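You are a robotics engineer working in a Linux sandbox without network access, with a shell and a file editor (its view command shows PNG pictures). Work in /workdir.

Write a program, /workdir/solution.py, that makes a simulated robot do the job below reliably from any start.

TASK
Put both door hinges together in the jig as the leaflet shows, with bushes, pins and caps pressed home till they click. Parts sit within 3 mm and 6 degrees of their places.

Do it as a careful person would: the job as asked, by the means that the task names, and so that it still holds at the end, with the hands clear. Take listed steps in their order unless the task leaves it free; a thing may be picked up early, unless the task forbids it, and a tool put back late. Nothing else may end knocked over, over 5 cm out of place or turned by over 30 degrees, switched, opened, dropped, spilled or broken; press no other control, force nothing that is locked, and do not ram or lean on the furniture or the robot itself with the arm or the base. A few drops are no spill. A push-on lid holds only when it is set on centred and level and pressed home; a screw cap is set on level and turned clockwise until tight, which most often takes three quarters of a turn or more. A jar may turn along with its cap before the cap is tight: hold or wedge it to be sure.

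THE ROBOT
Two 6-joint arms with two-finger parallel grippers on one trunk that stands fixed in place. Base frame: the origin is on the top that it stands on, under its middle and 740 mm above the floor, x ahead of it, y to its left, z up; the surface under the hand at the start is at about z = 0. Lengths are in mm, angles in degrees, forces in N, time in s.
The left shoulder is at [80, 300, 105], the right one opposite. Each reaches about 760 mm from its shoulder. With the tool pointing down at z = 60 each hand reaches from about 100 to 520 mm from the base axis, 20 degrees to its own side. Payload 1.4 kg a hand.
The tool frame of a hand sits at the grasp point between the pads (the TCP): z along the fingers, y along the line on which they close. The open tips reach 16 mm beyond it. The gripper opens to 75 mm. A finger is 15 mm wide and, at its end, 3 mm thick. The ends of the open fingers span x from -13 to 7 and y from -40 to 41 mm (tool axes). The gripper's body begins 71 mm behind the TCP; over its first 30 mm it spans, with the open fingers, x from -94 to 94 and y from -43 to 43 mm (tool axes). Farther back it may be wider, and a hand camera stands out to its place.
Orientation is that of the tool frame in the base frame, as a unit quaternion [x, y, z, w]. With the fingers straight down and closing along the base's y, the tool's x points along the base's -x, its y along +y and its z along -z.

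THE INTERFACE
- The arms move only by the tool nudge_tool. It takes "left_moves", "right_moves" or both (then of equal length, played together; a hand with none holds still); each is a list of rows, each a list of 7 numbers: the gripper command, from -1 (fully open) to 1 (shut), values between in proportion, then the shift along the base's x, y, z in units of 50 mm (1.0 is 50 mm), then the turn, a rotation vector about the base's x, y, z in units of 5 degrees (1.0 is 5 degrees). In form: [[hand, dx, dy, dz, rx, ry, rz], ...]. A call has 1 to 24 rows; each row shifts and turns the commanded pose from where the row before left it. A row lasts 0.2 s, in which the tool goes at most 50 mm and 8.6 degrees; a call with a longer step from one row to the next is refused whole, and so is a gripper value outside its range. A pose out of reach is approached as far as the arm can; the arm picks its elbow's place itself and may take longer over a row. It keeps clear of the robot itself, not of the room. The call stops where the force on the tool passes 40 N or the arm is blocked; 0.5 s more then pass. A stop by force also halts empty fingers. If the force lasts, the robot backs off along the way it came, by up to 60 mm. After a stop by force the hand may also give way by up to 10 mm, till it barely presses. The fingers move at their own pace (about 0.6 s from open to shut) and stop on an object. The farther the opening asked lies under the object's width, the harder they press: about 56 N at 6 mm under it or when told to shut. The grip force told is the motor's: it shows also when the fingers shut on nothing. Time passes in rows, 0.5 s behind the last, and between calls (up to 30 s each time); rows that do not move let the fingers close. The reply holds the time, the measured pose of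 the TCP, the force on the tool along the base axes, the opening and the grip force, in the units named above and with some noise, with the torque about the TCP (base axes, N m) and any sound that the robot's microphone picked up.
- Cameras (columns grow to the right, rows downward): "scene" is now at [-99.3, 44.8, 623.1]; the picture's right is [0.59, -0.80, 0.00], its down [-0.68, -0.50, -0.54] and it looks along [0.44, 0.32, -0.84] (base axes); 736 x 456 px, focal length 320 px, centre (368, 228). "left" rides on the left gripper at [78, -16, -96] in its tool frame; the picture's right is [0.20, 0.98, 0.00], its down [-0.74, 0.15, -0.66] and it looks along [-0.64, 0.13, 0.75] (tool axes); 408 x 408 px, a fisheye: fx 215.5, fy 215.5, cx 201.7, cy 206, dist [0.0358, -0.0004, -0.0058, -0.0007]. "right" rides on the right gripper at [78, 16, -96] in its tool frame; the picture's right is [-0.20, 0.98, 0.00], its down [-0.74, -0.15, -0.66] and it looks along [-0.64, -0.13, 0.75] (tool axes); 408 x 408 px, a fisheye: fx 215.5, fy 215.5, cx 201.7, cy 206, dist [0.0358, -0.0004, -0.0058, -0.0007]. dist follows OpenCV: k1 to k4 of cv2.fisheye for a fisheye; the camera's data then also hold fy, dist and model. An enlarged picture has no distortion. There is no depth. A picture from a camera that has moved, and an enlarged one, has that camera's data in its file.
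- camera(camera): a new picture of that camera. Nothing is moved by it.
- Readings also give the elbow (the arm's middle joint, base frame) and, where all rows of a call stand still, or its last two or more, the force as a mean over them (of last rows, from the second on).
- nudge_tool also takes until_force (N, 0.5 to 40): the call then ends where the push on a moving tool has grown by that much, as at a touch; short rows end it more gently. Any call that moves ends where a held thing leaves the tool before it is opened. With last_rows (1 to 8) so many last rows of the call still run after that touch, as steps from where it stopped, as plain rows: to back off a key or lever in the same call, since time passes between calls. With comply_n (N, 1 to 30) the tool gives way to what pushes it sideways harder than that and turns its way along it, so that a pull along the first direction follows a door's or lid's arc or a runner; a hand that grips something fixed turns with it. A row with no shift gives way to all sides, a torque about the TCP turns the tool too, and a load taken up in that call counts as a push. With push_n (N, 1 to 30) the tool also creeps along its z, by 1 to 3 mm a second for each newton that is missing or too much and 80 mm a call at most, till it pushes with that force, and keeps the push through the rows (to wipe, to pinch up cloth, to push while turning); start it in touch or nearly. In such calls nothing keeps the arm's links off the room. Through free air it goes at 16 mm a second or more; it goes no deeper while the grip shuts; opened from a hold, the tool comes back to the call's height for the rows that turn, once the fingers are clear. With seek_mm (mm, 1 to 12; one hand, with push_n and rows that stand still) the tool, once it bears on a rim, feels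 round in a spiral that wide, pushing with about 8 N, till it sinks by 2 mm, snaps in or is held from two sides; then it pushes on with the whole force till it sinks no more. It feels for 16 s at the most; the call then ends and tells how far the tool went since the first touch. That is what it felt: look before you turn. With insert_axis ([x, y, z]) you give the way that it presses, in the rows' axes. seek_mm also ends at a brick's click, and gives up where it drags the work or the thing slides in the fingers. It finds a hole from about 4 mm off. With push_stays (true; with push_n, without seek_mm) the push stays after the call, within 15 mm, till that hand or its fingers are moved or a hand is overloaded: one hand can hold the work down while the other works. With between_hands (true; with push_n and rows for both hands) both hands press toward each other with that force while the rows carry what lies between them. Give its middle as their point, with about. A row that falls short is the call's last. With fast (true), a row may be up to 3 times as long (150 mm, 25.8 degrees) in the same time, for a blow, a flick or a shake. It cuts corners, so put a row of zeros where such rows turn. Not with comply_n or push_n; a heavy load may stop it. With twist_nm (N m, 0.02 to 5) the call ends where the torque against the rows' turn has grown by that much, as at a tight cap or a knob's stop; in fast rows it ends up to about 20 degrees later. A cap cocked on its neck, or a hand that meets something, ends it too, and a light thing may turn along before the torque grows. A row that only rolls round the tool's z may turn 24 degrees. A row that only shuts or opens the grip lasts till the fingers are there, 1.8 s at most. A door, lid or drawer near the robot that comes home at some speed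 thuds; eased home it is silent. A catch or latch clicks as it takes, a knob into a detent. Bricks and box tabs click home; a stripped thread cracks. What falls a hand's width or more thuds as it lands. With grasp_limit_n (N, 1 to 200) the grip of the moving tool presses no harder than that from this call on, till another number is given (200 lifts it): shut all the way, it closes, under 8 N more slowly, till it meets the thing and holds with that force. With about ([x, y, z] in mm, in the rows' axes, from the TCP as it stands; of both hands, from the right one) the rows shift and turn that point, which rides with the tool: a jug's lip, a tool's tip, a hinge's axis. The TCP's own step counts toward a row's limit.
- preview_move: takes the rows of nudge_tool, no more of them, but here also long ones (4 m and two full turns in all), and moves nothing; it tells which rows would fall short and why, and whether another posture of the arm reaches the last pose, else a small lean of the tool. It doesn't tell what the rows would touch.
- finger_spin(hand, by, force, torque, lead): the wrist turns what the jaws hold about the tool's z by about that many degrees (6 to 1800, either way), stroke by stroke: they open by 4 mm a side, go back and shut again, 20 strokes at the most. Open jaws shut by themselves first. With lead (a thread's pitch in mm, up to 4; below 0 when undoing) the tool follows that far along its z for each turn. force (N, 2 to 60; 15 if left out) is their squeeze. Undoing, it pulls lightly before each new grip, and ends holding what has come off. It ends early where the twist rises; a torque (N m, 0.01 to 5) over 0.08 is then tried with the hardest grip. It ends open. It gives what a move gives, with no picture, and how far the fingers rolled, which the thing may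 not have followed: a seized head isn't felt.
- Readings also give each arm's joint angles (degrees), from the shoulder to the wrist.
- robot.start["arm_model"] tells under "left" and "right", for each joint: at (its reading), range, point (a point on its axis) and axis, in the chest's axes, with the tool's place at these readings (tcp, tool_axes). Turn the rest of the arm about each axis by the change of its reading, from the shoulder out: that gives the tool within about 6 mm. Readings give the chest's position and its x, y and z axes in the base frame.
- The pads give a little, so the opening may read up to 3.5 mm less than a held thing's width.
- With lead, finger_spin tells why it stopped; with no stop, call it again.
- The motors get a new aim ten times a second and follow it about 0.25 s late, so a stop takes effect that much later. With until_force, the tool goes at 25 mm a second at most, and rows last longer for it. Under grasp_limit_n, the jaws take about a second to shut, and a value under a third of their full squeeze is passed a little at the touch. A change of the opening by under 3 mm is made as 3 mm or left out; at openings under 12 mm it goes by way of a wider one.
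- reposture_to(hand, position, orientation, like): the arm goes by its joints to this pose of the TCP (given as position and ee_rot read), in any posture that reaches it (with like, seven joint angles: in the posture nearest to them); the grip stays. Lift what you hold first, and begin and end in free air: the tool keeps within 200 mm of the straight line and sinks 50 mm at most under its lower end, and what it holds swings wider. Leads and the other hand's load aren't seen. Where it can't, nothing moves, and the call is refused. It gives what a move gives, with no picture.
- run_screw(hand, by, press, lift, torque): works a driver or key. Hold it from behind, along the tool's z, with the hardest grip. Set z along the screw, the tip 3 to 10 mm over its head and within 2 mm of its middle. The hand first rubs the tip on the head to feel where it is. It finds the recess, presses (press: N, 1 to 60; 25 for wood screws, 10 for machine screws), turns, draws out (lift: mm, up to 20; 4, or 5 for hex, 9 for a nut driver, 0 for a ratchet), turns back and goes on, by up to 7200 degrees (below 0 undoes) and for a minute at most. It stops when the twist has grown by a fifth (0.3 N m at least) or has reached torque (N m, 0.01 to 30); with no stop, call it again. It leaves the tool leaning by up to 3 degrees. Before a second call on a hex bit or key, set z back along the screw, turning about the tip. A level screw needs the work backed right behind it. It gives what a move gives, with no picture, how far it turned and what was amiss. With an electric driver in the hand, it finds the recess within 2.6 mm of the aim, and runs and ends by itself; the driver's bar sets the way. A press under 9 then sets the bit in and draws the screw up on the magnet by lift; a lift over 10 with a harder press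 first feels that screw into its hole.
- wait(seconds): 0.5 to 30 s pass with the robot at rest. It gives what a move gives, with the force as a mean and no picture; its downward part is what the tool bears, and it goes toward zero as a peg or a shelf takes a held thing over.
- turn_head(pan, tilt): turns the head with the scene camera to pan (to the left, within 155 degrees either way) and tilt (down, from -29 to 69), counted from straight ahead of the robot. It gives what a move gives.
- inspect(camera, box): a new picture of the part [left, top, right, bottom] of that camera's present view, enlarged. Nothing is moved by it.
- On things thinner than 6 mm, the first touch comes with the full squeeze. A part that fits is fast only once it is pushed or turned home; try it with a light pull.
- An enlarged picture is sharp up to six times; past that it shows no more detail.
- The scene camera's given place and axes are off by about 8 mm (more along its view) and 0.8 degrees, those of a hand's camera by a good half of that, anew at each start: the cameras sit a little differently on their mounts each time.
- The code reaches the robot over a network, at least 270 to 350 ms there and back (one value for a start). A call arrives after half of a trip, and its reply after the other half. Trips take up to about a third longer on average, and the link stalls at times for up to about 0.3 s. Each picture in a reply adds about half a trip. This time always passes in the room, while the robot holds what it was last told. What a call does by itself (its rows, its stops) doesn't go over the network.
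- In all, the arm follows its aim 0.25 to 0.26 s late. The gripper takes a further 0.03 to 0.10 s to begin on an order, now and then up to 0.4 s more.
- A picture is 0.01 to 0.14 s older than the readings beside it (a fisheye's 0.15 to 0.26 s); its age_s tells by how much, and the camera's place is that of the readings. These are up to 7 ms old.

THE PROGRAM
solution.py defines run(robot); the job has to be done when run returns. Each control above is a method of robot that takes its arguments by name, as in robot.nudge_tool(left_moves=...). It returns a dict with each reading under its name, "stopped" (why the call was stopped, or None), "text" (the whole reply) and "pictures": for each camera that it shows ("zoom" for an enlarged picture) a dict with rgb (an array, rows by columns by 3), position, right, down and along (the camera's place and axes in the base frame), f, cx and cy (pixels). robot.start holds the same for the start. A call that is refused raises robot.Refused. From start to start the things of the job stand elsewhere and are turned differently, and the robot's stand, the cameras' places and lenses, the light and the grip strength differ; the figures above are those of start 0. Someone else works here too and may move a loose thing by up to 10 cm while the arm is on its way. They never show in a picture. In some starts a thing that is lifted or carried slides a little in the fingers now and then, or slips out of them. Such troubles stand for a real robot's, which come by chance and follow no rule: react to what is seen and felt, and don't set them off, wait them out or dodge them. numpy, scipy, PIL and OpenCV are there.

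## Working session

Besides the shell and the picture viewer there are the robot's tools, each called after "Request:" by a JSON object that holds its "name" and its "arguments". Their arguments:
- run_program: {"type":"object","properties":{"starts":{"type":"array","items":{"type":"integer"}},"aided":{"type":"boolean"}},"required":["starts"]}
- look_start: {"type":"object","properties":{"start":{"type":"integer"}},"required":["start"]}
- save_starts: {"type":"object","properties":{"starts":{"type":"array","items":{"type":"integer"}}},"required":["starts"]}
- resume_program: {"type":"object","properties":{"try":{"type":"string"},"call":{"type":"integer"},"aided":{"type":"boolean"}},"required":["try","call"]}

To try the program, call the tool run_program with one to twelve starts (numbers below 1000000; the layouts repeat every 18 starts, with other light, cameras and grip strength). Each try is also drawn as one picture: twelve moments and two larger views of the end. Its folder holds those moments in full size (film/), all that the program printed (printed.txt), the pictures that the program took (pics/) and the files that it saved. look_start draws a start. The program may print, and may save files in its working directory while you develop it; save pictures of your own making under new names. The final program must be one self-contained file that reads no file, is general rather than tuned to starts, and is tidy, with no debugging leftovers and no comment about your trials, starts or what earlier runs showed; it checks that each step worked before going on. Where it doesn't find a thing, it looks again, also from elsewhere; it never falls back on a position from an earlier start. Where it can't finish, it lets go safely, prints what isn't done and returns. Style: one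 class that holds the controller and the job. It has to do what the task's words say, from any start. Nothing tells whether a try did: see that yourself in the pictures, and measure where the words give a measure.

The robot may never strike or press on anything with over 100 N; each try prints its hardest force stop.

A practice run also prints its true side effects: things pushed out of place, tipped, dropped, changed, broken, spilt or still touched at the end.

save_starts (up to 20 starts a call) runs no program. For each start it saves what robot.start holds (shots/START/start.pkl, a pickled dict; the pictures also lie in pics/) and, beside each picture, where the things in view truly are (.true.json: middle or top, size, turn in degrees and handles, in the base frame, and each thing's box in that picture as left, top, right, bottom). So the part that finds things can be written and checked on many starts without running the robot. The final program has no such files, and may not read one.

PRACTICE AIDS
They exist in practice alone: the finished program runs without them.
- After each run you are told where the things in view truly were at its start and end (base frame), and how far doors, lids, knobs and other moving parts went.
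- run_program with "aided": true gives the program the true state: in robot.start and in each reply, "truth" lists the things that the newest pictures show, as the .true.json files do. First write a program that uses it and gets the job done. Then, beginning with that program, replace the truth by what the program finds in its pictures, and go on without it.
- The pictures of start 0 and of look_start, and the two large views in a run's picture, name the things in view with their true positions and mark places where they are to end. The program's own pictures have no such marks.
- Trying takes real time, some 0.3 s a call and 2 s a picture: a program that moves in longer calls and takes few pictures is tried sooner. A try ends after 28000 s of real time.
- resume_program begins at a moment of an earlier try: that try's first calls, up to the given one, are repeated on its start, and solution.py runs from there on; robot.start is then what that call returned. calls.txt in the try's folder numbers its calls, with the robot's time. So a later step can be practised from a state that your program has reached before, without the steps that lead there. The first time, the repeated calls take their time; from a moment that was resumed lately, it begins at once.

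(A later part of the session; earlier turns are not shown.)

```bash
cd /workdir; cat src/30_vision* src/40_core*
```

```text
# -------------------------------------------------------------------- vision
def ramp(v, low, high):
    return np.clip((v - low) / (high - low), 0, 1)


def likeness(rgb, look):
    """How much each pixel looks like the material, from 0 to 1."""
    r, g, b = np.moveaxis(np.asarray(rgb, np.float32), -1, 0)
    top = np.maximum(np.maximum(r, g), b) + 6
    if look in ("yellow", "brass"):
        low = 0.25 if look == "yellow" else 0.12
        return ramp((np.minimum(r, 1.25 * g) - b) / top, low, 2 * low) * ramp((r - g) / top, -0.25, -0.1)
    if look == "blue":
        return ramp((b - r) / top, 0.2, 0.4) * ramp((b - g) / top, 0.05, 0.15)
    if look == "red":
        return ramp((r - np.maximum(g, b)) / top, 0.2, 0.4)
    if look == "bench":
        return ramp((g - r) / top, 0.1, 0.22) * ramp((g - b) / top, -0.02, 0.04)
    if look == "dark":
        return (1 - ramp(top, 130, 190)) * (1 - ramp(top - np.minimum(np.minimum(r, g), b), 24, 40))
    return np.ones_like(r)


COLOURED = ("yellow", "brass", "blue", "red")


def view_of(picture):
    """A picture ready for measuring; its pose is the camera's, as the robot reads it."""
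    u, _, v = np.linalg.svd(np.array([picture["right"], picture["down"], picture["along"]], float).T)
    rgb = cv2.GaussianBlur(np.asarray(picture["rgb"], np.float32), (0, 0), 0.8)
    return SimpleNamespace(rgb=rgb, tone=16 * np.sqrt(rgb), f=float(picture["f"]), pose=frame(picture["position"], u @ v),
                           centre=np.array([picture["cx"], picture["cy"]], float) - 0.5, maps={})


def project(view, P):
    return view.centre + view.f * P[..., :2] / np.maximum(P[..., 2:], 1.0)


def outline(view, model, pose, others=()):
    """The model's edge points that the camera sees, with the picture's normals there.

    pose is the model's frame in the camera's; others are (model, pose) pairs that may hide it."""
    eye = inv(pose)[:3, 3]
    ray = unit(eye - model.P)
    a, b = (ray * model.A).sum(1), (ray * model.B).sum(1)
    border = (a * b < 0) & ~model.inner
    uv = project(view, apply(pose, model.P))
    keep = (border | (model.sharp & (np.maximum(a, b) > 0.08))) & (apply(pose, model.P)[:, 2] > 20)
    keep &= (uv > 3).all(1) & (uv < np.array(view.rgb.shape[1::-1]) - 4).all(1)
    i = np.flatnonzero(keep)
    i = i[~crossed(model.solids, model.P[i], eye - model.P[i], -0.15)]
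    for other, at in others:
        to_other = inv(at) @ pose
        P = apply(to_other, model.P[i])
        i = i[~crossed(other.solids, P, inv(at)[:3, 3] - P, 0.8)]
    P, T, A, B, ray, border = model.P[i], model.T[i], model.A[i], model.B[i], ray[i], border[i]
    out = unit(np.cross(T, ray))
    out *= np.where((out * (A + B)).sum(1) < 0, -1, 1)[:, None]
    bulge = np.where(border[:, None], out, unit(A + B))
    P = P + model.radius[i, None] * (bulge - (A + B) / (1 + (A * B).sum(1))[:, None])
    uv = project(view, apply(pose, P))
    along = unit(project(view, apply(pose, P + 0.1 * T)) - uv)
    normal = along[:, ::-1] * [1, -1]
    normal *= np.sign(((project(view, apply(pose, P + 0.1 * out)) - uv) * normal).sum(1) + 1e-12)[:, None]
    look = model.look[i]
    alone = np.zeros(len(i), bool)
    for name in set(look) & set(COLOURED):
        k = np.flatnonzero((look == name) & ~model.hole[i])
        Q = model.P[i[k]] + 0.6 * out[k]
        alone[k] = ~crossed([s for s in model.solids if s.look == name], Q + 60 * ray[k], -260 * ray[k], 0)
    weight = np.where(alone, 1.0, np.where(border, 0.8, np.where(model.inner[i], 0.35, 0.55)))
    return SimpleNamespace(P=P, uv=uv, normal=normal, look=look, alone=alone, hole=model.hole[i], weight=weight)


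def edge_peaks(view, line, reach, count=3):
    """For each outline point, the strongest steps of colour along its normal: offsets in pixels and strengths."""
    steps = np.arange(-reach - 3, reach + 3.1, 0.5)
    at = line.uv[:, None] + steps[:, None] * line.normal[:, None]
    tone = 0
    for k in (-1.5, 0, 1.5):
        q = (at + k * line.normal[:, None, ::-1] * [1, -1]).astype(np.float32)
        tone = tone + cv2.remap(view.tone, q[..., 0], q[..., 1], cv2.INTER_LINEAR, borderMode=cv2.BORDER_REPLICATE) / 3
    slope = norm(tone[:, 2:] - tone[:, :-2])
    left, mid, right = slope[:, 3:-5], slope[:, 4:-4], slope[:, 5:-3]
    strength = np.where((mid >= left) & (mid > right), mid.clip(1.0) - 1.0, 0)
    strength = strength / (strength + 8)
    for name in set(line.look):
        k = (line.look == name) & ~line.hole
        like = likeness((tone[k] / 16) ** 2, name)
        inside, outside = like[:, :-10], like[:, 10:]
        if name in COLOURED:
            inside = inside * np.where(line.alone[k, None], (inside - outside).clip(0) ** 0.5, outside)
        strength[k] *= 0.03 + 0.97 * inside
    offset = steps[5:-5] + 0.25 * (left - right) / np.minimum(left - 2 * mid + right, -1e-6) * (strength > 0)
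    best = np.argsort(-strength, axis=1)[:, :count]
    return np.take_along_axis(offset, best, 1), np.take_along_axis(strength, best, 1)


def refine(view, model, pose, prior, sigma, others=(), reaches=(8, 4, 2)):
    """Pull the model onto the picture's edges. sigma says how far it may lie from the prior, in its own axes.

    Returns the pose, the share of the outline found, and the information that the picture gave."""
    inverse = np.diag(1 / np.asarray(sigma, float) ** 2) if np.ndim(sigma) == 1 else np.linalg.inv(sigma)
    found, support, information = 0.0, 0.0, np.zeros((6, 6))
    for reach in reaches:
        line = outline(view, model, pose, others)
        if len(line.P) < 8:
            return SimpleNamespace(pose=pose, found=0.0, support=0.0, information=np.zeros((6, 6)), count=0)
        offset, strength = edge_peaks(view, line, reach)
        trust = line.weight * min(1.0, 60 / len(line.P)) ** 0.5
        for spread in np.linspace(0.7, 0.3, 4) * reach:
            C = apply(pose, line.P)
            miss = offset - ((project(view, C) - line.uv) * line.normal).sum(1)[:, None]
            vote = strength * np.exp(-0.5 * (miss / spread) ** 2)
            error = (vote * miss).sum(1) / (vote.sum(1) + 1e-9)
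            w = trust * vote.max(1) / max(0.35, 0.3 * spread) ** 2
            g = np.c_[line.normal, -(line.normal * C[:, :2]).sum(1) / C[:, 2]] * (view.f / C[:, 2:]) @ pose[:3, :3]
            J = np.c_[g, np.radians(np.cross(line.P, g))]
            information = (J.T * w) @ J
            pull = inverse @ twist(inv(prior) @ pose)
            pose = pose @ screw(np.linalg.solve(information + inverse, J.T @ (w * error) - pull))
        hit = (np.minimum(strength / 0.3, 1) * np.exp(-0.5 * (miss / 0.8) ** 2)).max(1)
        found = (hit @ line.weight) / line.weight.sum()
        support = (hit * strength.max(1) ** 0.5) @ line.weight
    return SimpleNamespace(pose=pose, found=found, support=support, information=information, count=len(line.P))


def edge_maps(view, look):
    """Half-size maps of edge strength for eight directions."""
    if look not in view.maps:
        image = 120 * likeness(view.rgb, look)[..., None] if look in COLOURED else view.tone
        image = cv2.resize(image, None, fx=0.5, fy=0.5, interpolation=cv2.INTER_AREA)
        gx, gy = (np.atleast_3d(cv2.Sobel(image, -1, *d)) / 8 for d in ((1, 0), (0, 1)))
        size = [norm(gx * np.cos(a) + gy * np.sin(a)) for a in np.arange(8) * np.pi / 8]
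        maps = [(size[k] - size[k - 4]) / (size[k] + 5) for k in range(8)]
        view.maps[look] = [cv2.GaussianBlur(np.maximum(m, 0.4 * m).astype(np.float32), (0, 0), 1.3) for m in maps]
    return view.maps[look]


def slide(view, model, pose, reach, others=()):
    """Shift the model across the picture, by up to reach mm, to where its outline fits best."""
    line = outline(view, model, pose, others)
    if len(line.P) < 8:
        return 0.0, pose
    depth = apply(pose, line.P)[:, 2].mean()
    n = int(np.clip(reach * view.f / depth / 2, 2, 110))
    look = max(set(line.look), key=lambda name: (name in COLOURED, (line.look == name).sum()))
    use = np.flatnonzero(line.alone & (line.look == look) if look in COLOURED else line.weight > 0.4)
    use = use[::len(use) // 200 + 1]
    maps = [np.pad(m, n + 2) for m in edge_maps(view, look)]
    turn = np.round(np.arctan2(line.normal[:, 1], line.normal[:, 0]) * 8 / np.pi).astype(int) % 8
    total = np.zeros((2 * n + 1, 2 * n + 1), np.float32)
    for (u, v), k in zip(np.round(line.uv[use] / 2 - 0.25).astype(int) + 2, turn[use]):
        total += maps[k][v:v + 2 * n + 1, u:u + 2 * n + 1]
    grid = np.arange(-n, n + 1) / n
    total *= 1 - 0.15 * (grid[:, None] ** 2 + grid ** 2)
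    v, u = np.unravel_index(total.argmax(), total.shape)
    return total[v, u] / max(len(use), 1), shifted(pose, np.array([u - n, v - n, 0]) * 2 * depth / view.f)


def locate(view, model, prior, sigma, others=(), tries=8, keep=3):
    """Find the model near the prior: slide it from a number of guesses, then refine the best of them."""
    spread = np.diag(np.asarray(sigma, float) ** 2) if np.ndim(sigma) == 1 else sigma
    reach = 2.5 * np.sqrt(np.diag(spread)[:3].max())
    rng = np.random.default_rng(0)
    middle = (model.low + model.high) / 2
    guesses = []
    for k in range(tries):
        pose = prior @ screw((k > 0) * rng.multivariate_normal(np.zeros(6), spread))
        was, now = apply(prior, middle), apply(pose, middle)
        guesses.append(slide(view, model, shifted(pose, was * now[2] / was[2] - now), reach, others))
    guesses.sort(key=lambda guess: -guess[0])
    fits = [refine(view, model, pose, prior, spread, others) for pose in [prior] + [g[1] for g in guesses[:keep]]]
    inverse = np.linalg.inv(spread)

    def merit(fit):
        d = twist(inv(prior) @ fit.pose)
        return fit.support * np.exp(-0.006 * d @ inverse @ d)

    best = max(fits, key=merit)
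    return refine(view, model, best.pose, prior, spread, others, reaches=(3, 2))
class HingeAssembly:
    """Keeps a running estimate of the robot and the parts, moves the arms, and works through the leaflet."""

    def __init__(self, robot):
        self.robot = robot
        self.nodes = {}
        self.cov = np.zeros((0, 0))
        self.state = robot.start
        self.sounds = []
        self.arms = {}
        for hand in SIDE:
            tool = self.reading(hand)
            self.arms[hand] = SimpleNamespace(aim=tool, joints=backward(hand, tool), lag=np.zeros(6), opening=75.0, weight=0.0,
                                              bias=np.zeros(6), friction=FRICTION.copy(), way=np.zeros(6))
            self.declare(hand + " offsets", None, np.zeros(6), (1.2, 0.8, 1.2, 2.5, 2.5, 3.0))
            self.declare(hand + " slack", None, np.zeros(6), SLACK)
            self.declare(hand + " camera", hand, MOUNT[hand], (4, 4, 4, 0.35, 0.35, 0.35))
        self.head, self.wall = np.eye(4), None
        self.declare("scene camera", "head", np.eye(4), (5, 5, 8, 0.6, 0.6, 0.6))

    # ---------------------------------------------------------- the estimate
    def declare(self, name, parent, value, sigma):
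        """Start the estimate of a pose in its parent's frame (or of six joint errors) afresh."""
        if name not in self.nodes:
            self.nodes[name] = SimpleNamespace(slot=slice(len(self.cov), len(self.cov) + 6))
            self.cov = np.pad(self.cov, (0, 6))
        node = self.nodes[name]
        node.parent, node.value = parent, value
        self.cov[node.slot] = self.cov[:, node.slot] = 0
        self.loosen(name, sigma)

    def loosen(self, name, sigma):
        slot = self.nodes[name].slot
        self.cov[slot, slot] += np.diag(np.asarray(sigma, float) ** 2)

    def joint_errors(self, hand, joints):
        return self.nodes[hand + " offsets"].value + self.nodes[hand + " slack"].value + wrist_sag(hand, joints)

    def true_joints(self, hand):
        arm = self.arms[hand]
        return arm.joints + self.joint_errors(hand, arm.joints) - arm.lag

    def trace(self, name):
        """The pose in the base frame, and how it depends on everything that is estimated."""
        J = np.zeros((6, len(self.cov)))
        if name in (None, "head"):
            return (self.head if name else np.eye(4)), J
        if name in SIDE:
            frames = chain(name, self.true_joints(name))
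            J[:, self.nodes[name + " offsets"].slot] = J[:, self.nodes[name + " slack"].slot] = joint_axes(frames)
            return frames[-1], J
        node = self.nodes[name]
        T, J = self.trace(node.parent)
        T = T @ node.value
        J[:, node.slot] += carry(T)
        return T, J

    def pose(self, name, within=None):
        return inv(self.trace(within)[0]) @ self.trace(name)[0]

    def relation(self, name, within):
        (T, J), (W, K) = self.trace(name), self.trace(within)
        return inv(W) @ T, carry(inv(T)) @ (J - K)

    def learn(self, J, spread, step, information):
        """Pass a correction of one relative pose on to everything that it depends on."""
        gain = self.cov @ J.T @ np.linalg.inv(spread)
        self.cov -= gain @ (spread - np.linalg.inv(np.linalg.inv(spread) + information)) @ gain.T
        self.cov = (self.cov + self.cov.T) / 2
        change = gain @ step
        for node in self.nodes.values():
            node.value = node.value + change[node.slot] if node.value.ndim == 1 else node.value @ screw(change[node.slot])

    def hand_over(self, name, parent, sigma):
        """From now on the thing moves with another parent."""
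        node = self.nodes[name]
        node.value, J = self.relation(name, parent)
        node.parent = parent
        A = np.eye(len(self.cov))
        A[node.slot] = J
        self.cov = A @ self.cov @ A.T
        self.loosen(name, sigma)

    # --------------------------------------------------------------- looking
    def things(self):
        return [name for name in self.nodes if kind_of(name) in SHAPES]

    def model(self, name):
        if name in SIDE:
            return finger_shape(round(2 * self.state[name + "_gripper_width"]) / 2)
        return SHAPES[kind_of(name)]

    def bounds(self, name, margin=0.0):
        model = self.model(name)
        low, high = ((-25, model.low[1] + 12, -20), (10, model.high[1] - 12, 16)) if name in SIDE else (model.low, model.high)
        return apply(self.pose(name), corners(np.subtract(low, margin), np.add(high, margin)))

    def picture(self, hand, points):
        """An enlarged picture of the hand's camera that takes in the points."""
        P = apply(inv(self.pose(hand + " camera")), points)
        lens = self.robot.start["pictures"][hand]
        angle = np.arctan2(norm(P[:, :2]), P[:, 2]).clip(0, 0.95)
        uv = (lens["cx"], lens["cy"]) + lens["f"] * (angle * (1 + lens["dist"][0] * angle ** 2))[:, None] * unit(P[:, :2])
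        size = lens["rgb"].shape[0]
        half = np.clip(np.ptp(uv, axis=0).max() / 2, size / 11, size / 2.3)
        middle = np.clip((uv.min(0) + uv.max(0)) / 2, half, size - half)
        reply = self.robot.inspect(camera=hand, box=[int(v) for v in np.r_[middle - half, middle + half]])
        view = view_of(reply["pictures"]["zoom"])
        view.camera = hand + " camera"
        return view

    def observe(self, view, name, least=0.45):
        """Find the thing in the picture near where it is expected, and learn from it. Tells whether it was found."""
        prior, J = self.relation(name, view.camera)
        model = self.model(name)
        ray = inv(prior)[:3, 3] - (model.low + model.high) / 2
        spread = J @ self.cov @ J.T + np.diag([0.01, 0.01, 0.01, 0.01, 0.01, 0.01])
        spread[:3, :3] += np.outer(ray, ray) * (0.002 if name == "jig" else 0.006) ** 2
        others = [(self.model(n), self.pose(n, view.camera)) for n in self.things() + [view.camera.split()[0]]
                  if n not in (name, "scene", "board")]
        vague = np.sqrt(np.diag(spread)[:3].max()) * view.f / norm(ray)
        fit = locate(view, model, prior, spread, others, tries=int(np.clip(vague / 2, 1, 10)), keep=1 + 2 * (vague > 8))
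        step = twist(inv(prior) @ fit.pose)
        surprise = step @ np.linalg.solve(spread, step)
        self.trail("observe", view, name, prior, fit, surprise, others)
        if fit.found < least or fit.count < 15 or surprise > 60:
            return False
        self.learn(J, spread, step, fit.information)
        return True

    def trail(self, *what):
        pass

    # ---------------------------------------------------------------- moving
    def reading(self, hand):
        return frame(self.state[hand + "_position"], Rotation.from_quat(self.state[hand + "_ee_rot"]).as_matrix())

    def take_in(self, reply):
        """Note a reply's readings, and what the joints' motion does to their play and their errors."""
        self.state = reply
        self.sounds += [str(v) for k, v in reply.items() if "sound" in k or "hear" in k]
        for hand, arm in self.arms.items():
            joints = backward(hand, self.reading(hand))
            moved = joints - arm.joints
            arm.joints, arm.lag = joints, np.clip(arm.lag + moved * (np.abs(moved) > 0.1), -PLAY, PLAY)
            slack = self.nodes[hand + " slack"]
            keep = np.exp(-(np.abs(moved).clip(0.1, 1.5) - 0.1) / 4 - np.abs(moved).max() / 40)
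            slack.value = slack.value * keep
            self.cov[slack.slot] *= keep[:, None]
            self.cov[:, slack.slot] *= keep
            self.loosen(hand + " slack", SLACK * np.sqrt(1 - keep ** 2))

    def rows_to(self, hand, aims):
        arm, rows = self.arms[hand], []
        for aim in aims:
            shift, turn = aim[:3, 3] - arm.aim[:3, 3], rotvec(aim @ inv(arm.aim))
            count = int(max(norm(shift) / 49, norm(turn) / 8.4)) + 1
            rows += [[float(v) for v in np.r_[1 - arm.opening / 37.5, shift / 50 / count, turn / 5 / count]]] * count
            arm.aim = aim
        return rows

    def send(self, hand, aims, **options):
        """Play the aims as rows. Tells why they were cut short, or None."""
        rows = self.rows_to(hand, aims)
        for first in range(0, len(rows), 24):
            self.take_in(self.robot.nudge_tool(**{hand + "_moves": rows[first:first + 24]}, **options))
            trouble = self.state["stopped"] or next((str(v) for k, v in self.state.items() if "reach" in k), None)
            if trouble:
                self.arms[hand].aim = self.reading(hand)
                return trouble
        return None

    def follow(self, hand, postures, push=None, **options):
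        """Go through the true joint postures, aiming ahead of each by what friction, play and the load take away.

        With push, a force, the tool may touch something and is to exert that force at the end."""
        arm, last, aims = self.arms[hand], self.true_joints(hand), []
        errors, lag = self.joint_errors(hand, postures[-1]), arm.lag
        for k, posture in enumerate(postures):
            way = np.clip((posture - last) / 0.08, -1, 1)
            lag = np.clip(lag + 2 * PLAY * way, -PLAY, PLAY)
            force = Z * arm.weight + (0 if push is None else np.multiply(push, (k + 1) / len(postures)))
            aims.append(forward(hand, posture - errors + lag + arm.bias + arm.friction * way + yielding(hand, posture, force)))
            last = posture
        trouble = self.send(hand, aims, **options)
        if push is None and not trouble:
            miss = np.clip(last - errors + lag - arm.joints, -1, 1) * (np.abs(way) > 0.7)
            turned_round = way * arm.way < -0.5
            arm.friction = np.clip(arm.friction + 0.35 * miss * way * turned_round, 0.5 * FRICTION, 2 * FRICTION)
            arm.bias += miss * np.where(turned_round, 0.45, 0.8)
            arm.way = np.where(np.abs(way) > 0.7, np.sign(way), arm.way)
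        return trouble

    def line(self, hand, goal, pace=30.0, **options):
        """Take the tool straight to the true pose, by pace mm a row."""
        start = self.pose(hand)
        shift, turn = goal[:3, 3] - start[:3, 3], rotvec(goal @ inv(start))
        count = int(max(norm(shift) / pace, norm(turn) / 6)) + 1
        postures = [backward(hand, frame(start[:3, 3] + shift * t, rot(turn * t) @ start[:3, :3]))
                    for t in np.arange(1, count + 1) / count]
        if joint_room(hand, np.array(postures) - self.joint_errors(hand, postures[-1])).min() < -0.5:
            return "out of reach"
        return self.follow(hand, postures, **options)

    def swing(self, hand, goals):
        """Take the arm through the true postures by its joints, slowing down at the end."""
        postures, last = [], self.true_joints(hand)
        for goal in goals:
            a, b = forward(hand, last), forward(hand, goal)
            count = int(max(np.abs(goal - last).max() / 7, norm(a[:3, 3] - b[:3, 3]) / 36, norm(rotvec(b @ inv(a))) / 7)) + 1
            postures += [last + (goal - last) * t for t in np.arange(1, count + 1) / count]
            last = goal
        if len(postures) > 1:
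            postures.insert(-1, 0.75 * postures[-1] + 0.25 * postures[-2])
        return self.follow(hand, postures)

    def grip(self, hand, opening, **options):
        arm = self.arms[hand]
        arm.opening, arm.weight = float(np.clip(opening, 0, 75)), 0.0
        return self.send(hand, [arm.aim], **options)
```

```bash
cd /workdir; cat src/42_plan* dev/xcore.py dev/xjob.py dev/x2.py dev/rec.py
```

```text
    # -------------------------------------------------------------- planning
    def room(self, hand, postures, opening, margin=0.0, load=None, skip=()):
        """For each true posture, how many mm the arm (and its load: a name and a pose in the tool frame) has to spare.

        The fingers and the load are to keep the margin from the things on the bench."""
        other = "right" if hand == "left" else "left"
        read = postures - self.joint_errors(hand, self.arms[hand].joints)
        room = np.minimum(own_room(hand, read, opening) - 4, own_room(hand, postures, opening) + 2)
        room = np.minimum(room, 4 * (joint_room(hand, read) - 1.5))
        frames, coarse = chain(hand, postures), arm_balls(hand, opening)
        P = place_balls(frames, coarse)
        far = arm_balls(other, 75)
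        between = norm(P[:, :, None] - place_balls(chain(other, self.true_joints(other)), far)) - far[:, 4] - coarse[:, 4, None]
        room = np.minimum(room, between.min((1, 2)) - 25)
        if self.wall is not None:
            room = np.minimum(room, (P @ self.wall[:3] + self.wall[3] - coarse[:, 4]).min(1) - 15)
        coarse = coarse[(coarse[:, 0] > 0) & ((coarse[:, 0] < 6) | (coarse[:, 3] < -50))]
        balls = [finger_balls(opening), coarse + [0, 0, 0, 0, 5]]
        if load:
            points = apply(load[1], self.model(load[0]).P[::7])
            balls.append(np.c_[np.full(len(points), 6), points, np.zeros(len(points))])
            room = np.minimum(room, self.room_of_load(hand, frames, place_balls(frames, balls[-1])) - margin)
        balls = np.vstack(balls)
        P, radius = place_balls(frames, balls), balls[:, 4] + margin
        room = np.minimum(room, (P[..., 2] - radius).min(1))
        for name in self.things():
            if name not in skip and self.nodes[name].parent != hand and not (load and name == load[0]):
                gap = gap_to(self.model(name), apply(inv(self.pose(name)), P)) - radius
                room = np.minimum(room, gap.min(1) - 10 * (name == "leaflet"))
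        return room

    @staticmethod
    def room_of_load(hand, frames, P):
        shoulder = frames[1][:, None, :3, 3]
        rods = MAST + [(foot(hand) * [1, 1, 0], foot(hand) - 35 * Z, 34)]
        return np.min([rod_distance(P, a, b) - r for a, b, r in rods] + [norm(P - shoulder) - 42], axis=0).min(1)

    def path(self, hand, goal, load=None):
        """Postures through which the arm gets to the goal posture clear of everything, or None."""
        start, opening = self.true_joints(hand), max(self.arms[hand].opening, self.state[hand + "_gripper_width"])
        ends = forward(hand, np.array([start, goal]))
        at_ends = self.room(hand, np.array([start, goal]), opening, 10, load).clip(None, 0) - 1

        def free(a, b):
            count = int(np.abs(b - a).max() / 2.5) + 2
            postures = a + (b - a) * np.linspace(0, 1, count)[:, None]
            away = norm(forward(hand, postures)[:, None, :3, 3] - ends[:, :3, 3])
            return (self.room(hand, postures, opening, 10, load) > (at_ends + 0.1 * away).min(1).clip(None, 0)).all()

        if free(start, goal):
            return [goal]
        rng, count = np.random.default_rng(0), 600
        mixed = start + (goal - start) * rng.uniform(-0.1, 1.1, (count, 6))
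        tools = [frame(foot(hand) * [1, 1, 0] + rot(Z * turn) @ (rng.uniform(130, 430), 0, rng.uniform(90, 230)),
                       pointing(turn, rng.uniform(-10, 40))) for turn in mixed[:, 0]]
        vias = backward(hand, np.array(tools))
        vias[:, 5] = mixed[:, 5]
        lifted = backward(hand, np.array([shifted(T, Z * z) for T in ends for z in (20, 40, 70)]))
        vias = np.vstack([lifted, vias])
        vias = vias[self.room(hand, vias, opening, 10, load) > 0]
        weight = np.array([1, 1, 1, 0.7, 0.5, 0.3])
        out, back = (vias[np.argsort(norm((vias - end) * weight))[:40]] for end in (start, goal))
        out, back = ([via for via in near if free(end, via)][:8] for near, end in ((out, start), (back, goal)))
        pairs = sorted(((a, b) for a in out for b in back), key=lambda pair: norm(np.diff([start, *pair, goal], axis=0) * weight).sum())
        for a, b in pairs[:30]:
            if free(a, b):
                return [a, goal] if free(a, goal) else [b, goal] if free(start, b) else [a, b, goal]
        for via in vias[np.argsort(norm((vias - (start + goal) / 2) * weight))[:80]]:
            a, b = (next((v for v in near[:4] if free(v, via)), None) for near in (out, back))
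            if a is not None and b is not None:
                return [a, via, b, goal]
        return None

    def grips(self, name):
        """All the ways to hold the part: tool poses in its frame, with the width, a dislike and the family of each.

        Grips of one family differ only by a turn about a round part's axis."""
        kind, rows = kind_of(name), []
        for point, line, width, dislike in PINCHES[kind]:
            for pitch in range(-35, 41, 5):
                family = len(rows)
                for yaw in range(0, 360, 15) if line is None else (line + 90, line - 90):
                    R = pointing(yaw, pitch)
                    rows.append((frame(point - R @ PAD, R), width, dislike + (pitch / 10) ** 2, family if kind in ROUND else len(rows)))
        pose, width, dislike, family = map(np.array, zip(*rows))
        own = [gap_to(SHAPES[kind], apply(G, finger_balls(w + 5)[:, 1:4])).min() for G, w in zip(pose, width)]
        keep = np.array(own) > 1.5
        return SimpleNamespace(pose=pose[keep], width=width[keep], dislike=dislike[keep], family=family[keep])

    def cost_at(self, hand, name, grips, way, spare):
        """What it costs to hold the part with each grip all along the way (poses of the part); infinite where it can't be."""
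        postures = np.stack([backward(hand, pose @ grips.pose) for pose in way], 1)
        room = 4 * (joint_room(hand, postures).min(1) - 1)
        for width in set(grips.width):
            k = np.flatnonzero((grips.width == width) & (room > 0))
            if len(k):
                room[k] = self.room(hand, postures[k].reshape(-1, 6), width + spare, 0.7, skip=[name]).reshape(len(k), -1).min(1)
        ease = np.minimum(joint_room(hand, postures).min(1), own_room(hand, postures, 30).min(1))
        return np.where(room > 0, 4 / (np.abs(room) + 1) + 40 / (ease.clip(0) + 3) + np.abs(postures[:, 0, 5]) / 150, np.inf)

    def best_carry(self, name, grips, costs_from, costs_to):
        """The cheapest hand and grip for a carry. The grip may name another turn of a round part at the far end."""
        best = SimpleNamespace(cost=np.inf)
        for hand in SIDE:
            total = (costs_from[hand] + grips.dislike)[:, None] + costs_to[hand] + np.where(grips.family[:, None] == grips.family, 0, np.inf)
            i, j = np.unravel_index(total.argmin(), total.shape)
            if total[i, j] < best.cost:
                best = SimpleNamespace(cost=total[i, j], hand=hand, take=grips.pose[i], give=grips.pose[j], width=grips.width[i])
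        return best


class Dev(HingeAssembly):
    count=0
    def trail(s,what,*a):
        if what=='observe':
            view,name,prior,fit,surprise,others=a
            print('   #%d see %-9s found %.2f n %3d surprise %4.1f'%(len(s.robot.log)-1,name,fit.found,fit.count,surprise),twist(inv(prior)@fit.pose))
            s.robot.note('observe',name,prior,fit.pose,fit.found,{n:s.pose(n,view.camera) for n in s.things()+list(SIDE)},s.state[view.camera.split()[0]+'_gripper_width'] if view.camera[0]!='s' else 0,view.camera)
        else: print('#%d'%(len(s.robot.log)-1),what,*a)
    def say(s,h,tag,goal=None):
        T=s.pose(h); e='' if goal is None else np.r_[T[:3,3]-goal[:3,3],rotvec(T@inv(goal))]
        extra={k:v for k,v in s.state.items() if not k.startswith(('left_','right_','chest','head','clock','text','pictures','truth','arm_model')) and 'allow' not in k and v}
        print('#%d %s t=%.0f'%(len(s.robot.log)-1,tag,s.state['clock']),T[:3,3].round(1),'err',e,'F',s.state[h+'_ft_force'],'w',s.state[h+'_gripper_width'],s.state[h+'_grip_force'],extra)
    def look(s,h,names,margin=8,frame_on=None):
        v=s.picture(h,np.vstack([s.bounds(n,margin) for n in (frame_on or names)]))
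        return [s.observe(v,n) for n in names]
    def truth(s,kinds=None):
        r=s.robot.camera(camera='scene'); t=r.get('truth')
        t=t['things'] if isinstance(t,dict) else t
        J=s.pose('jig')
        for x in t or []:
            c=apply(inv(J),x['centre'])
            if abs(c[0])<130 and abs(c[1])<100: print('   TRUTH',x['name'],x['centre'],x['yaw'],x['size'],'in jig',c,{k:v for k,v in x.items() if k not in('name','centre','yaw','size','box')})
    def over(s,h,goal,z=115):
        T=s.pose(h); up=lambda A: backward(h,frame((*A[:2,3],max(z,A[2,3])),A[:3,:3]))
        if T[2,3]<z-10: s.line(h,frame((*T[:2,3],z),T[:3,:3]))
        r=s.swing(h,[up(goal),backward(h,goal)] if goal[2,3]<z else [backward(h,goal)])
        if r: print('!!',r)

SEATS={'body':(15.2,18),'bush':(15.5,18.6),'fork':(15.2,12.5),'pin':(15.5,10.5),'roller':(-12.6,54),'cap':(-12.6,66)}
WAYS={'body':[(0,0),(0,35)],'bush':[(0,8),(0,40)],'fork':[(0,0),(-32,0),(-32,30)],'pin':[(0,6),(0,55)],'roller':[(0,0),(0,32)],'cap':[(0,0),(0,22)]}
class Job(Dev):
    def from_truth(s,noise=3):
        import pickle,json
        L=LAYOUT; rng=np.random.default_rng(1); c={}
        s.declare('jig',None,flat(*L['jig'][:2],0,L['jig'][2]),(6,6,.5,.1,.1,1.5))
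        for t in L['things']:
            k={'body leaf':'body','forked door leaf':'fork','hinge parts board':'board','leaflet':'leaflet'}.get(t['name'])
            if not k: continue
            T=flat(*t['centre'][:2],0,t['yaw'])@frame((0,{'body':-19.5,'fork':18}.get(k,0),0)); n=k if k in('board','leaflet') else '%s %d'%(k,c.setdefault(k,0)); c[k]=c.get(k,0)+1
            s.declare(n,None,T,(5,5,.2,.1,.1,3))
        if 'leaflet' not in s.nodes: s.declare('leaflet',None,s.pose('jig')@frame((0,340,0)),(1,)*6)
        for k,x,z in(('cap',-75,22),('roller',-25,22),('bush',25,22),('pin',75,5)):
            for i,y in enumerate((-40,40)): s.declare('%s %d'%(k,i),'board',frame((x,y,z)),(2,2,.3,.3,.3,.01))
    def go(s,h,T,load=None):
        p=s.path(h,backward(h,T),load); r=s.room(h,backward(h,T)[None],s.arms[h].opening,0,load)[0]
        if r<0: print('!! goal room',r)
        if p is None: raise Exception('no path')
        r=s.swing(h,p)
        if r: print('!! swing',r)
    def settle(s,h,goal,tol=.4,tries=3,pace=8):
        for k in range(tries):
            r=s.line(h,goal,pace)
            if r: print('!! line',r)
            e=s.pose(h)[:3,3]-goal[:3,3]; miss=backward(h,goal)-s.true_joints(h); print('      miss',miss,e)
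            if norm(e[:2])<tol and abs(e[2])<2*tol: break
    def seat(s,n):
        k,i=n.split()
        if k in('body','fork'): return s.pose('jig')@frame((STATIONS[int(i)],*SEATS[k]))
        host,p={'bush':('body',(0,0,3.8)),'pin':('fork',(0,0,.5)),'roller':('fork',(0,-28.1,44)),'cap':('fork',(0,-28.1,56))}[k]
        return frame(apply(s.pose(host+' '+i),p),s.pose('jig')[:3,:3])
    def plan(s,n):
        g=s.grips(n); A=s.pose(n); B=s.seat(n)
        a={h:s.cost_at(h,n,g,[A,shifted(A,35*Z)],14) for h in SIDE}; b={h:s.cost_at(h,n,g,[B@frame((0,*w)) for w in WAYS[kind_of(n)]],7) for h in SIDE}
        c=s.best_carry(n,g,a,b); print('=====',n,c.hand,c.cost,c.width); return c
    def pick(s,n,c):
        h=c.hand; s.arms[h].opening=c.width+14
        s.go(h,shifted(s.pose(n)@c.take,45*Z)); print(s.look(h,[n],20))
        goal=shifted(s.pose(n)@c.take,14*Z); s.line(h,goal,15); s.say(h,'near',goal); print(s.look(h,[n,h],6))
        goal=s.pose(n)@c.take; s.settle(h,goal,.8,2,5); s.say(h,'at',goal)
        s.grip(h,0); s.say(h,'shut',goal); s.hand_over(n,h,(.7,.7,.3,1,1,3*(kind_of(n) not in ROUND))); s.arms[h].weight={'body':2.2,'fork':1.8,'pin':.45,'bush':.15}.get(kind_of(n),0)
        s.nodes[n].value=s.nodes[n].value@c.take@inv(c.give)
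        print('  in hand',twist(c.give@s.pose(n,h)))
        s.line(h,shifted(s.pose(h),30*Z),10); s.say(h,'lift'); print(s.look(h,[n],6),twist(c.give@s.pose(n,h)))
    def off(s,n): print('  %s off seat'%n,twist(inv(s.seat(n))@s.pose(n)),'in jig',s.pose(n,'jig')[:3,3])
    def place(s,n,h,y,z):
        T=s.pose(n,h); S=s.seat(n)@frame((0,y,z))
        if kind_of(n) in ROUND and getattr(s,'keepyaw',0): S=S@flat(0,0,0,yaw_of(inv(S)@s.pose(n)))
        return S@inv(T)
    def hosts(s,n):
        k,i=n.split(); return ['jig']+{'body':[],'bush':['body '+i],'fork':['body '+i],'pin':['fork '+i],'roller':['fork '+i],'cap':['fork '+i]}[k]
    def see(s,h,n,m=5):
        H=s.hosts(n); pts=[s.bounds(n,m),apply(s.seat(n),corners((-35,-25,0),(35,25,20)))]
        v=s.picture(h,np.vstack(pts)); r=[s.observe(v,x) for x in H+[n]]; s.off(n); return r
    def press(s,h,top,opening,R,force=30):
        s.arms[h].opening=opening
        goal=frame(top-R@(-.8,0,16),R)
        s.line(h,shifted(goal,8*Z),10); s.settle(h,shifted(goal,3*Z),.5,3,5); s.say(h,'above',goal)
        for f in (5,10,15,20,30):
            s.send(h,[s.arms[h].aim]*4,push_n=f); s.say(h,'push %d'%f,goal); print(s.state['text'][:0],s.state[h+'_moment'])
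        print(s.state['text'])
        s.arms[h].aim=s.reading(h)
        s.line(h,shifted(goal,25*Z),10); s.say(h,'off',shifted(goal,25*Z))

WATCHDOG=500
def main(robot):
    d=Job(robot); d.from_truth()
    for h,a in (('left',-20),('right',20)):
        d.arms[h].opening=40; s=SIDE[h]
        d.go(h,frame((280,s*200,120),pointing(a))); print(d.look(h,[h],10))
        d.go(h,frame((210,s*30-38,120),pointing(a))); print(d.look(h,['jig'],10))
        d.go(h,frame((170,s*60-38,110),pointing(3*a))); print(d.look(h,['jig'],10))
        d.go(h,frame((290,s*290,120),pointing(0)))
    n='body 0'; c=d.plan(n); h=c.hand; d.pick(n,c)
    d.go(h,d.place(n,h,0,35),(n,d.pose(n,h))); d.see(h,n)
    for z in (24,21): goal=d.place(n,h,0,z); d.settle(h,goal,.4,3,4); d.say(h,'step',goal); d.see(h,n)
    for z in (12,-3): goal=d.place(n,h,0,z); d.line(h,goal,3); d.say(h,'down',goal); d.see(h,n)
    d.line(h,d.pose(h)); d.grip(h,c.width+8); d.say(h,'open'); d.hand_over(n,'jig',(1,1,1,1,1,1))
    d.line(h,shifted(d.pose(h),45*Z),12); d.see(h,n); d.go(h,frame((290,290,120),pointing(0))); d.truth()

    n='bush 0'; c=d.plan(n); h=c.hand; d.pick(n,c)
    d.go(h,d.place(n,h,0,40),(n,d.pose(n,h))); d.see(h,n)
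    for z in (32,28.5): goal=d.place(n,h,0,z); d.settle(h,goal,.4,3,4); d.say(h,'step',goal); d.see(h,n)
    for z in (20,8): goal=d.place(n,h,0,z); d.line(h,goal,3); d.say(h,'down',goal); d.see(h,n)
    d.grip(h,c.width+8); d.say(h,'open'); d.hand_over(n,'jig',(1,1,4,1,1,0))
    d.line(h,shifted(d.pose(h),25*Z),12); d.see(h,n); d.truth()
    d.press(h,apply(d.pose(n),(0,0,28.4)),14,pointing(yaw_of(d.pose(h)[:3,:3]@DOWN))); d.loosen(n,(.5,.5,3,1,1,0)); d.see(h,n)
    d.go(h,frame((290,-290,120),pointing(0))); d.truth()

    n='fork 0'; c=d.plan(n); h=c.hand; d.pick(n,c)
    d.go(h,d.place(n,h,-32,30),(n,d.pose(n,h))); d.see(h,n)
    for z in (12,7): goal=d.place(n,h,-32,z); d.settle(h,goal,.4,3,4); d.say(h,'step',goal); d.see(h,n)
    for y,z in ((-32,-2),(-20,-2),(-8,-2),(3,-2)): goal=d.place(n,h,y,z); d.line(h,goal,3); d.say(h,'down',goal); d.see(h,n)
    d.line(h,d.pose(h)); d.grip(h,c.width+8); d.say(h,'open'); d.hand_over(n,'jig',(1,1,1,1,1,1))
    d.line(h,shifted(d.pose(h),45*Z),12); d.see(h,n); d.go(h,frame((290,290,120),pointing(0))); d.truth()

    n='pin 0'; c=d.plan(n); h=c.hand; d.pick(n,c)
    d.go(h,d.place(n,h,0,55),(n,d.pose(n,h))); d.see(h,n)
    for z in (49,45.5): goal=d.place(n,h,0,z); d.settle(h,goal,.4,3,4); d.say(h,'step',goal); d.see(h,n)
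    for z in (36,20,8): goal=d.place(n,h,0,z); d.line(h,goal,3); d.say(h,'down',goal); d.see(h,n)
    d.grip(h,c.width+8); d.say(h,'open'); d.hand_over(n,'jig',(1,1,4,1,1,0))
    d.line(h,shifted(d.pose(h),25*Z),12); d.see(h,n); d.truth()
    d.press(h,apply(d.pose(n),(0,0,54)),0,pointing(yaw_of(d.pose(h)[:3,:3]@DOWN))); d.loosen(n,(.5,.5,3,1,1,0)); d.see(h,n); d.truth()

    n='roller 0'; c=d.plan(n); h=c.hand; d.pick(n,c)
    d.go(h,d.place(n,h,0,34),(n,d.pose(n,h))); d.see(h,n)
    for z in (26,23): goal=d.place(n,h,0,z); d.settle(h,goal,.4,3,4); d.say(h,'step',goal); d.see(h,n)
    for z in (14,2): goal=d.place(n,h,0,z); d.line(h,goal,3); d.say(h,'down',goal); d.see(h,n)
    d.grip(h,c.width+8); d.say(h,'open'); d.hand_over(n,'jig',(1,1,2,1,1,0))
    d.line(h,shifted(d.pose(h),35*Z),12); d.see(h,n); d.truth()

    n='cap 0'; c=d.plan(n); h=c.hand; d.pick(n,c)
    d.go(h,d.place(n,h,0,24),(n,d.pose(n,h))); d.see(h,n)
    for z in (15,11): goal=d.place(n,h,0,z); d.settle(h,goal,.4,3,4); d.say(h,'step',goal); d.see(h,n)
    for z in (5,0): goal=d.place(n,h,0,z); d.line(h,goal,3); d.say(h,'down',goal); d.see(h,n)
    d.grip(h,c.width+8); d.say(h,'open'); d.hand_over(n,'jig',(1,1,3,1,1,0))
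    d.line(h,shifted(d.pose(h),25*Z),12); d.see(h,n); d.truth()
    d.press(h,apply(d.pose(n),(0,0,11.8)),0,pointing(yaw_of(d.pose(h)[:3,:3]@DOWN))); d.loosen(n,(.5,.5,3,1,1,0)); d.see(h,n)
    d.go(h,frame((290,-290,120),pointing(0))); d.truth()


# ---------------------------------------------------------------- DEV ONLY
import pickle as _pickle, time as _time, traceback as _tb
np.set_printoptions(precision=2, suppress=True, linewidth=200)
class Rec:
    def __init__(s, robot):
        s._r = robot; s.start = robot.start; s.Refused = robot.Refused; s.log = [('start', {}, s._strip(robot.start))]; s.notes = []
    def _strip(s, r):
        d = {k: v for k, v in r.items() if k != 'pictures'}
        d['pictures'] = {c: {k: v for k, v in p.items() if k != 'rgb'} for c, p in r.get('pictures', {}).items()}
        return d
    def __getattr__(s, name):
        f = getattr(s._r, name)
        def call(**k):
            try:
                r = f(**k)
            except s.Refused as e:
                s.log.append((name, k, {'refused': str(e)})); raise
            s.log.append((name, k, s._strip(r))); return r
        return call
    def note(s, *a): s.notes.append((len(s.log) - 1,) + a)
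    def save(s): _pickle.dump((s.log, s.notes), open('log.pkl', 'wb'))
def run(robot):
    import signal, threading, os, sys
    r = Rec(robot); limit = globals().get('WATCHDOG', 420)
    def bark(*a): raise KeyboardInterrupt('watchdog')
    def kill(): print('WATCHDOG KILL'); sys.stdout.flush(); r.save(); os._exit(1)
    t = threading.Timer(limit + 40, kill); t.daemon = True; t.start()
    try: signal.signal(signal.SIGALRM, bark); signal.alarm(limit)
    except Exception as e: print('no alarm', e)
    t0 = _time.time()
    try: main(r)
    except BaseException: print(_tb.format_exc())
    finally:
        try: signal.alarm(0)
        except Exception: pass
        t.cancel(); r.save(); print('real %.0f s, cpu %.0f s, %d calls' % (_time.time() - t0, _time.process_time(), len(r.log)))
```

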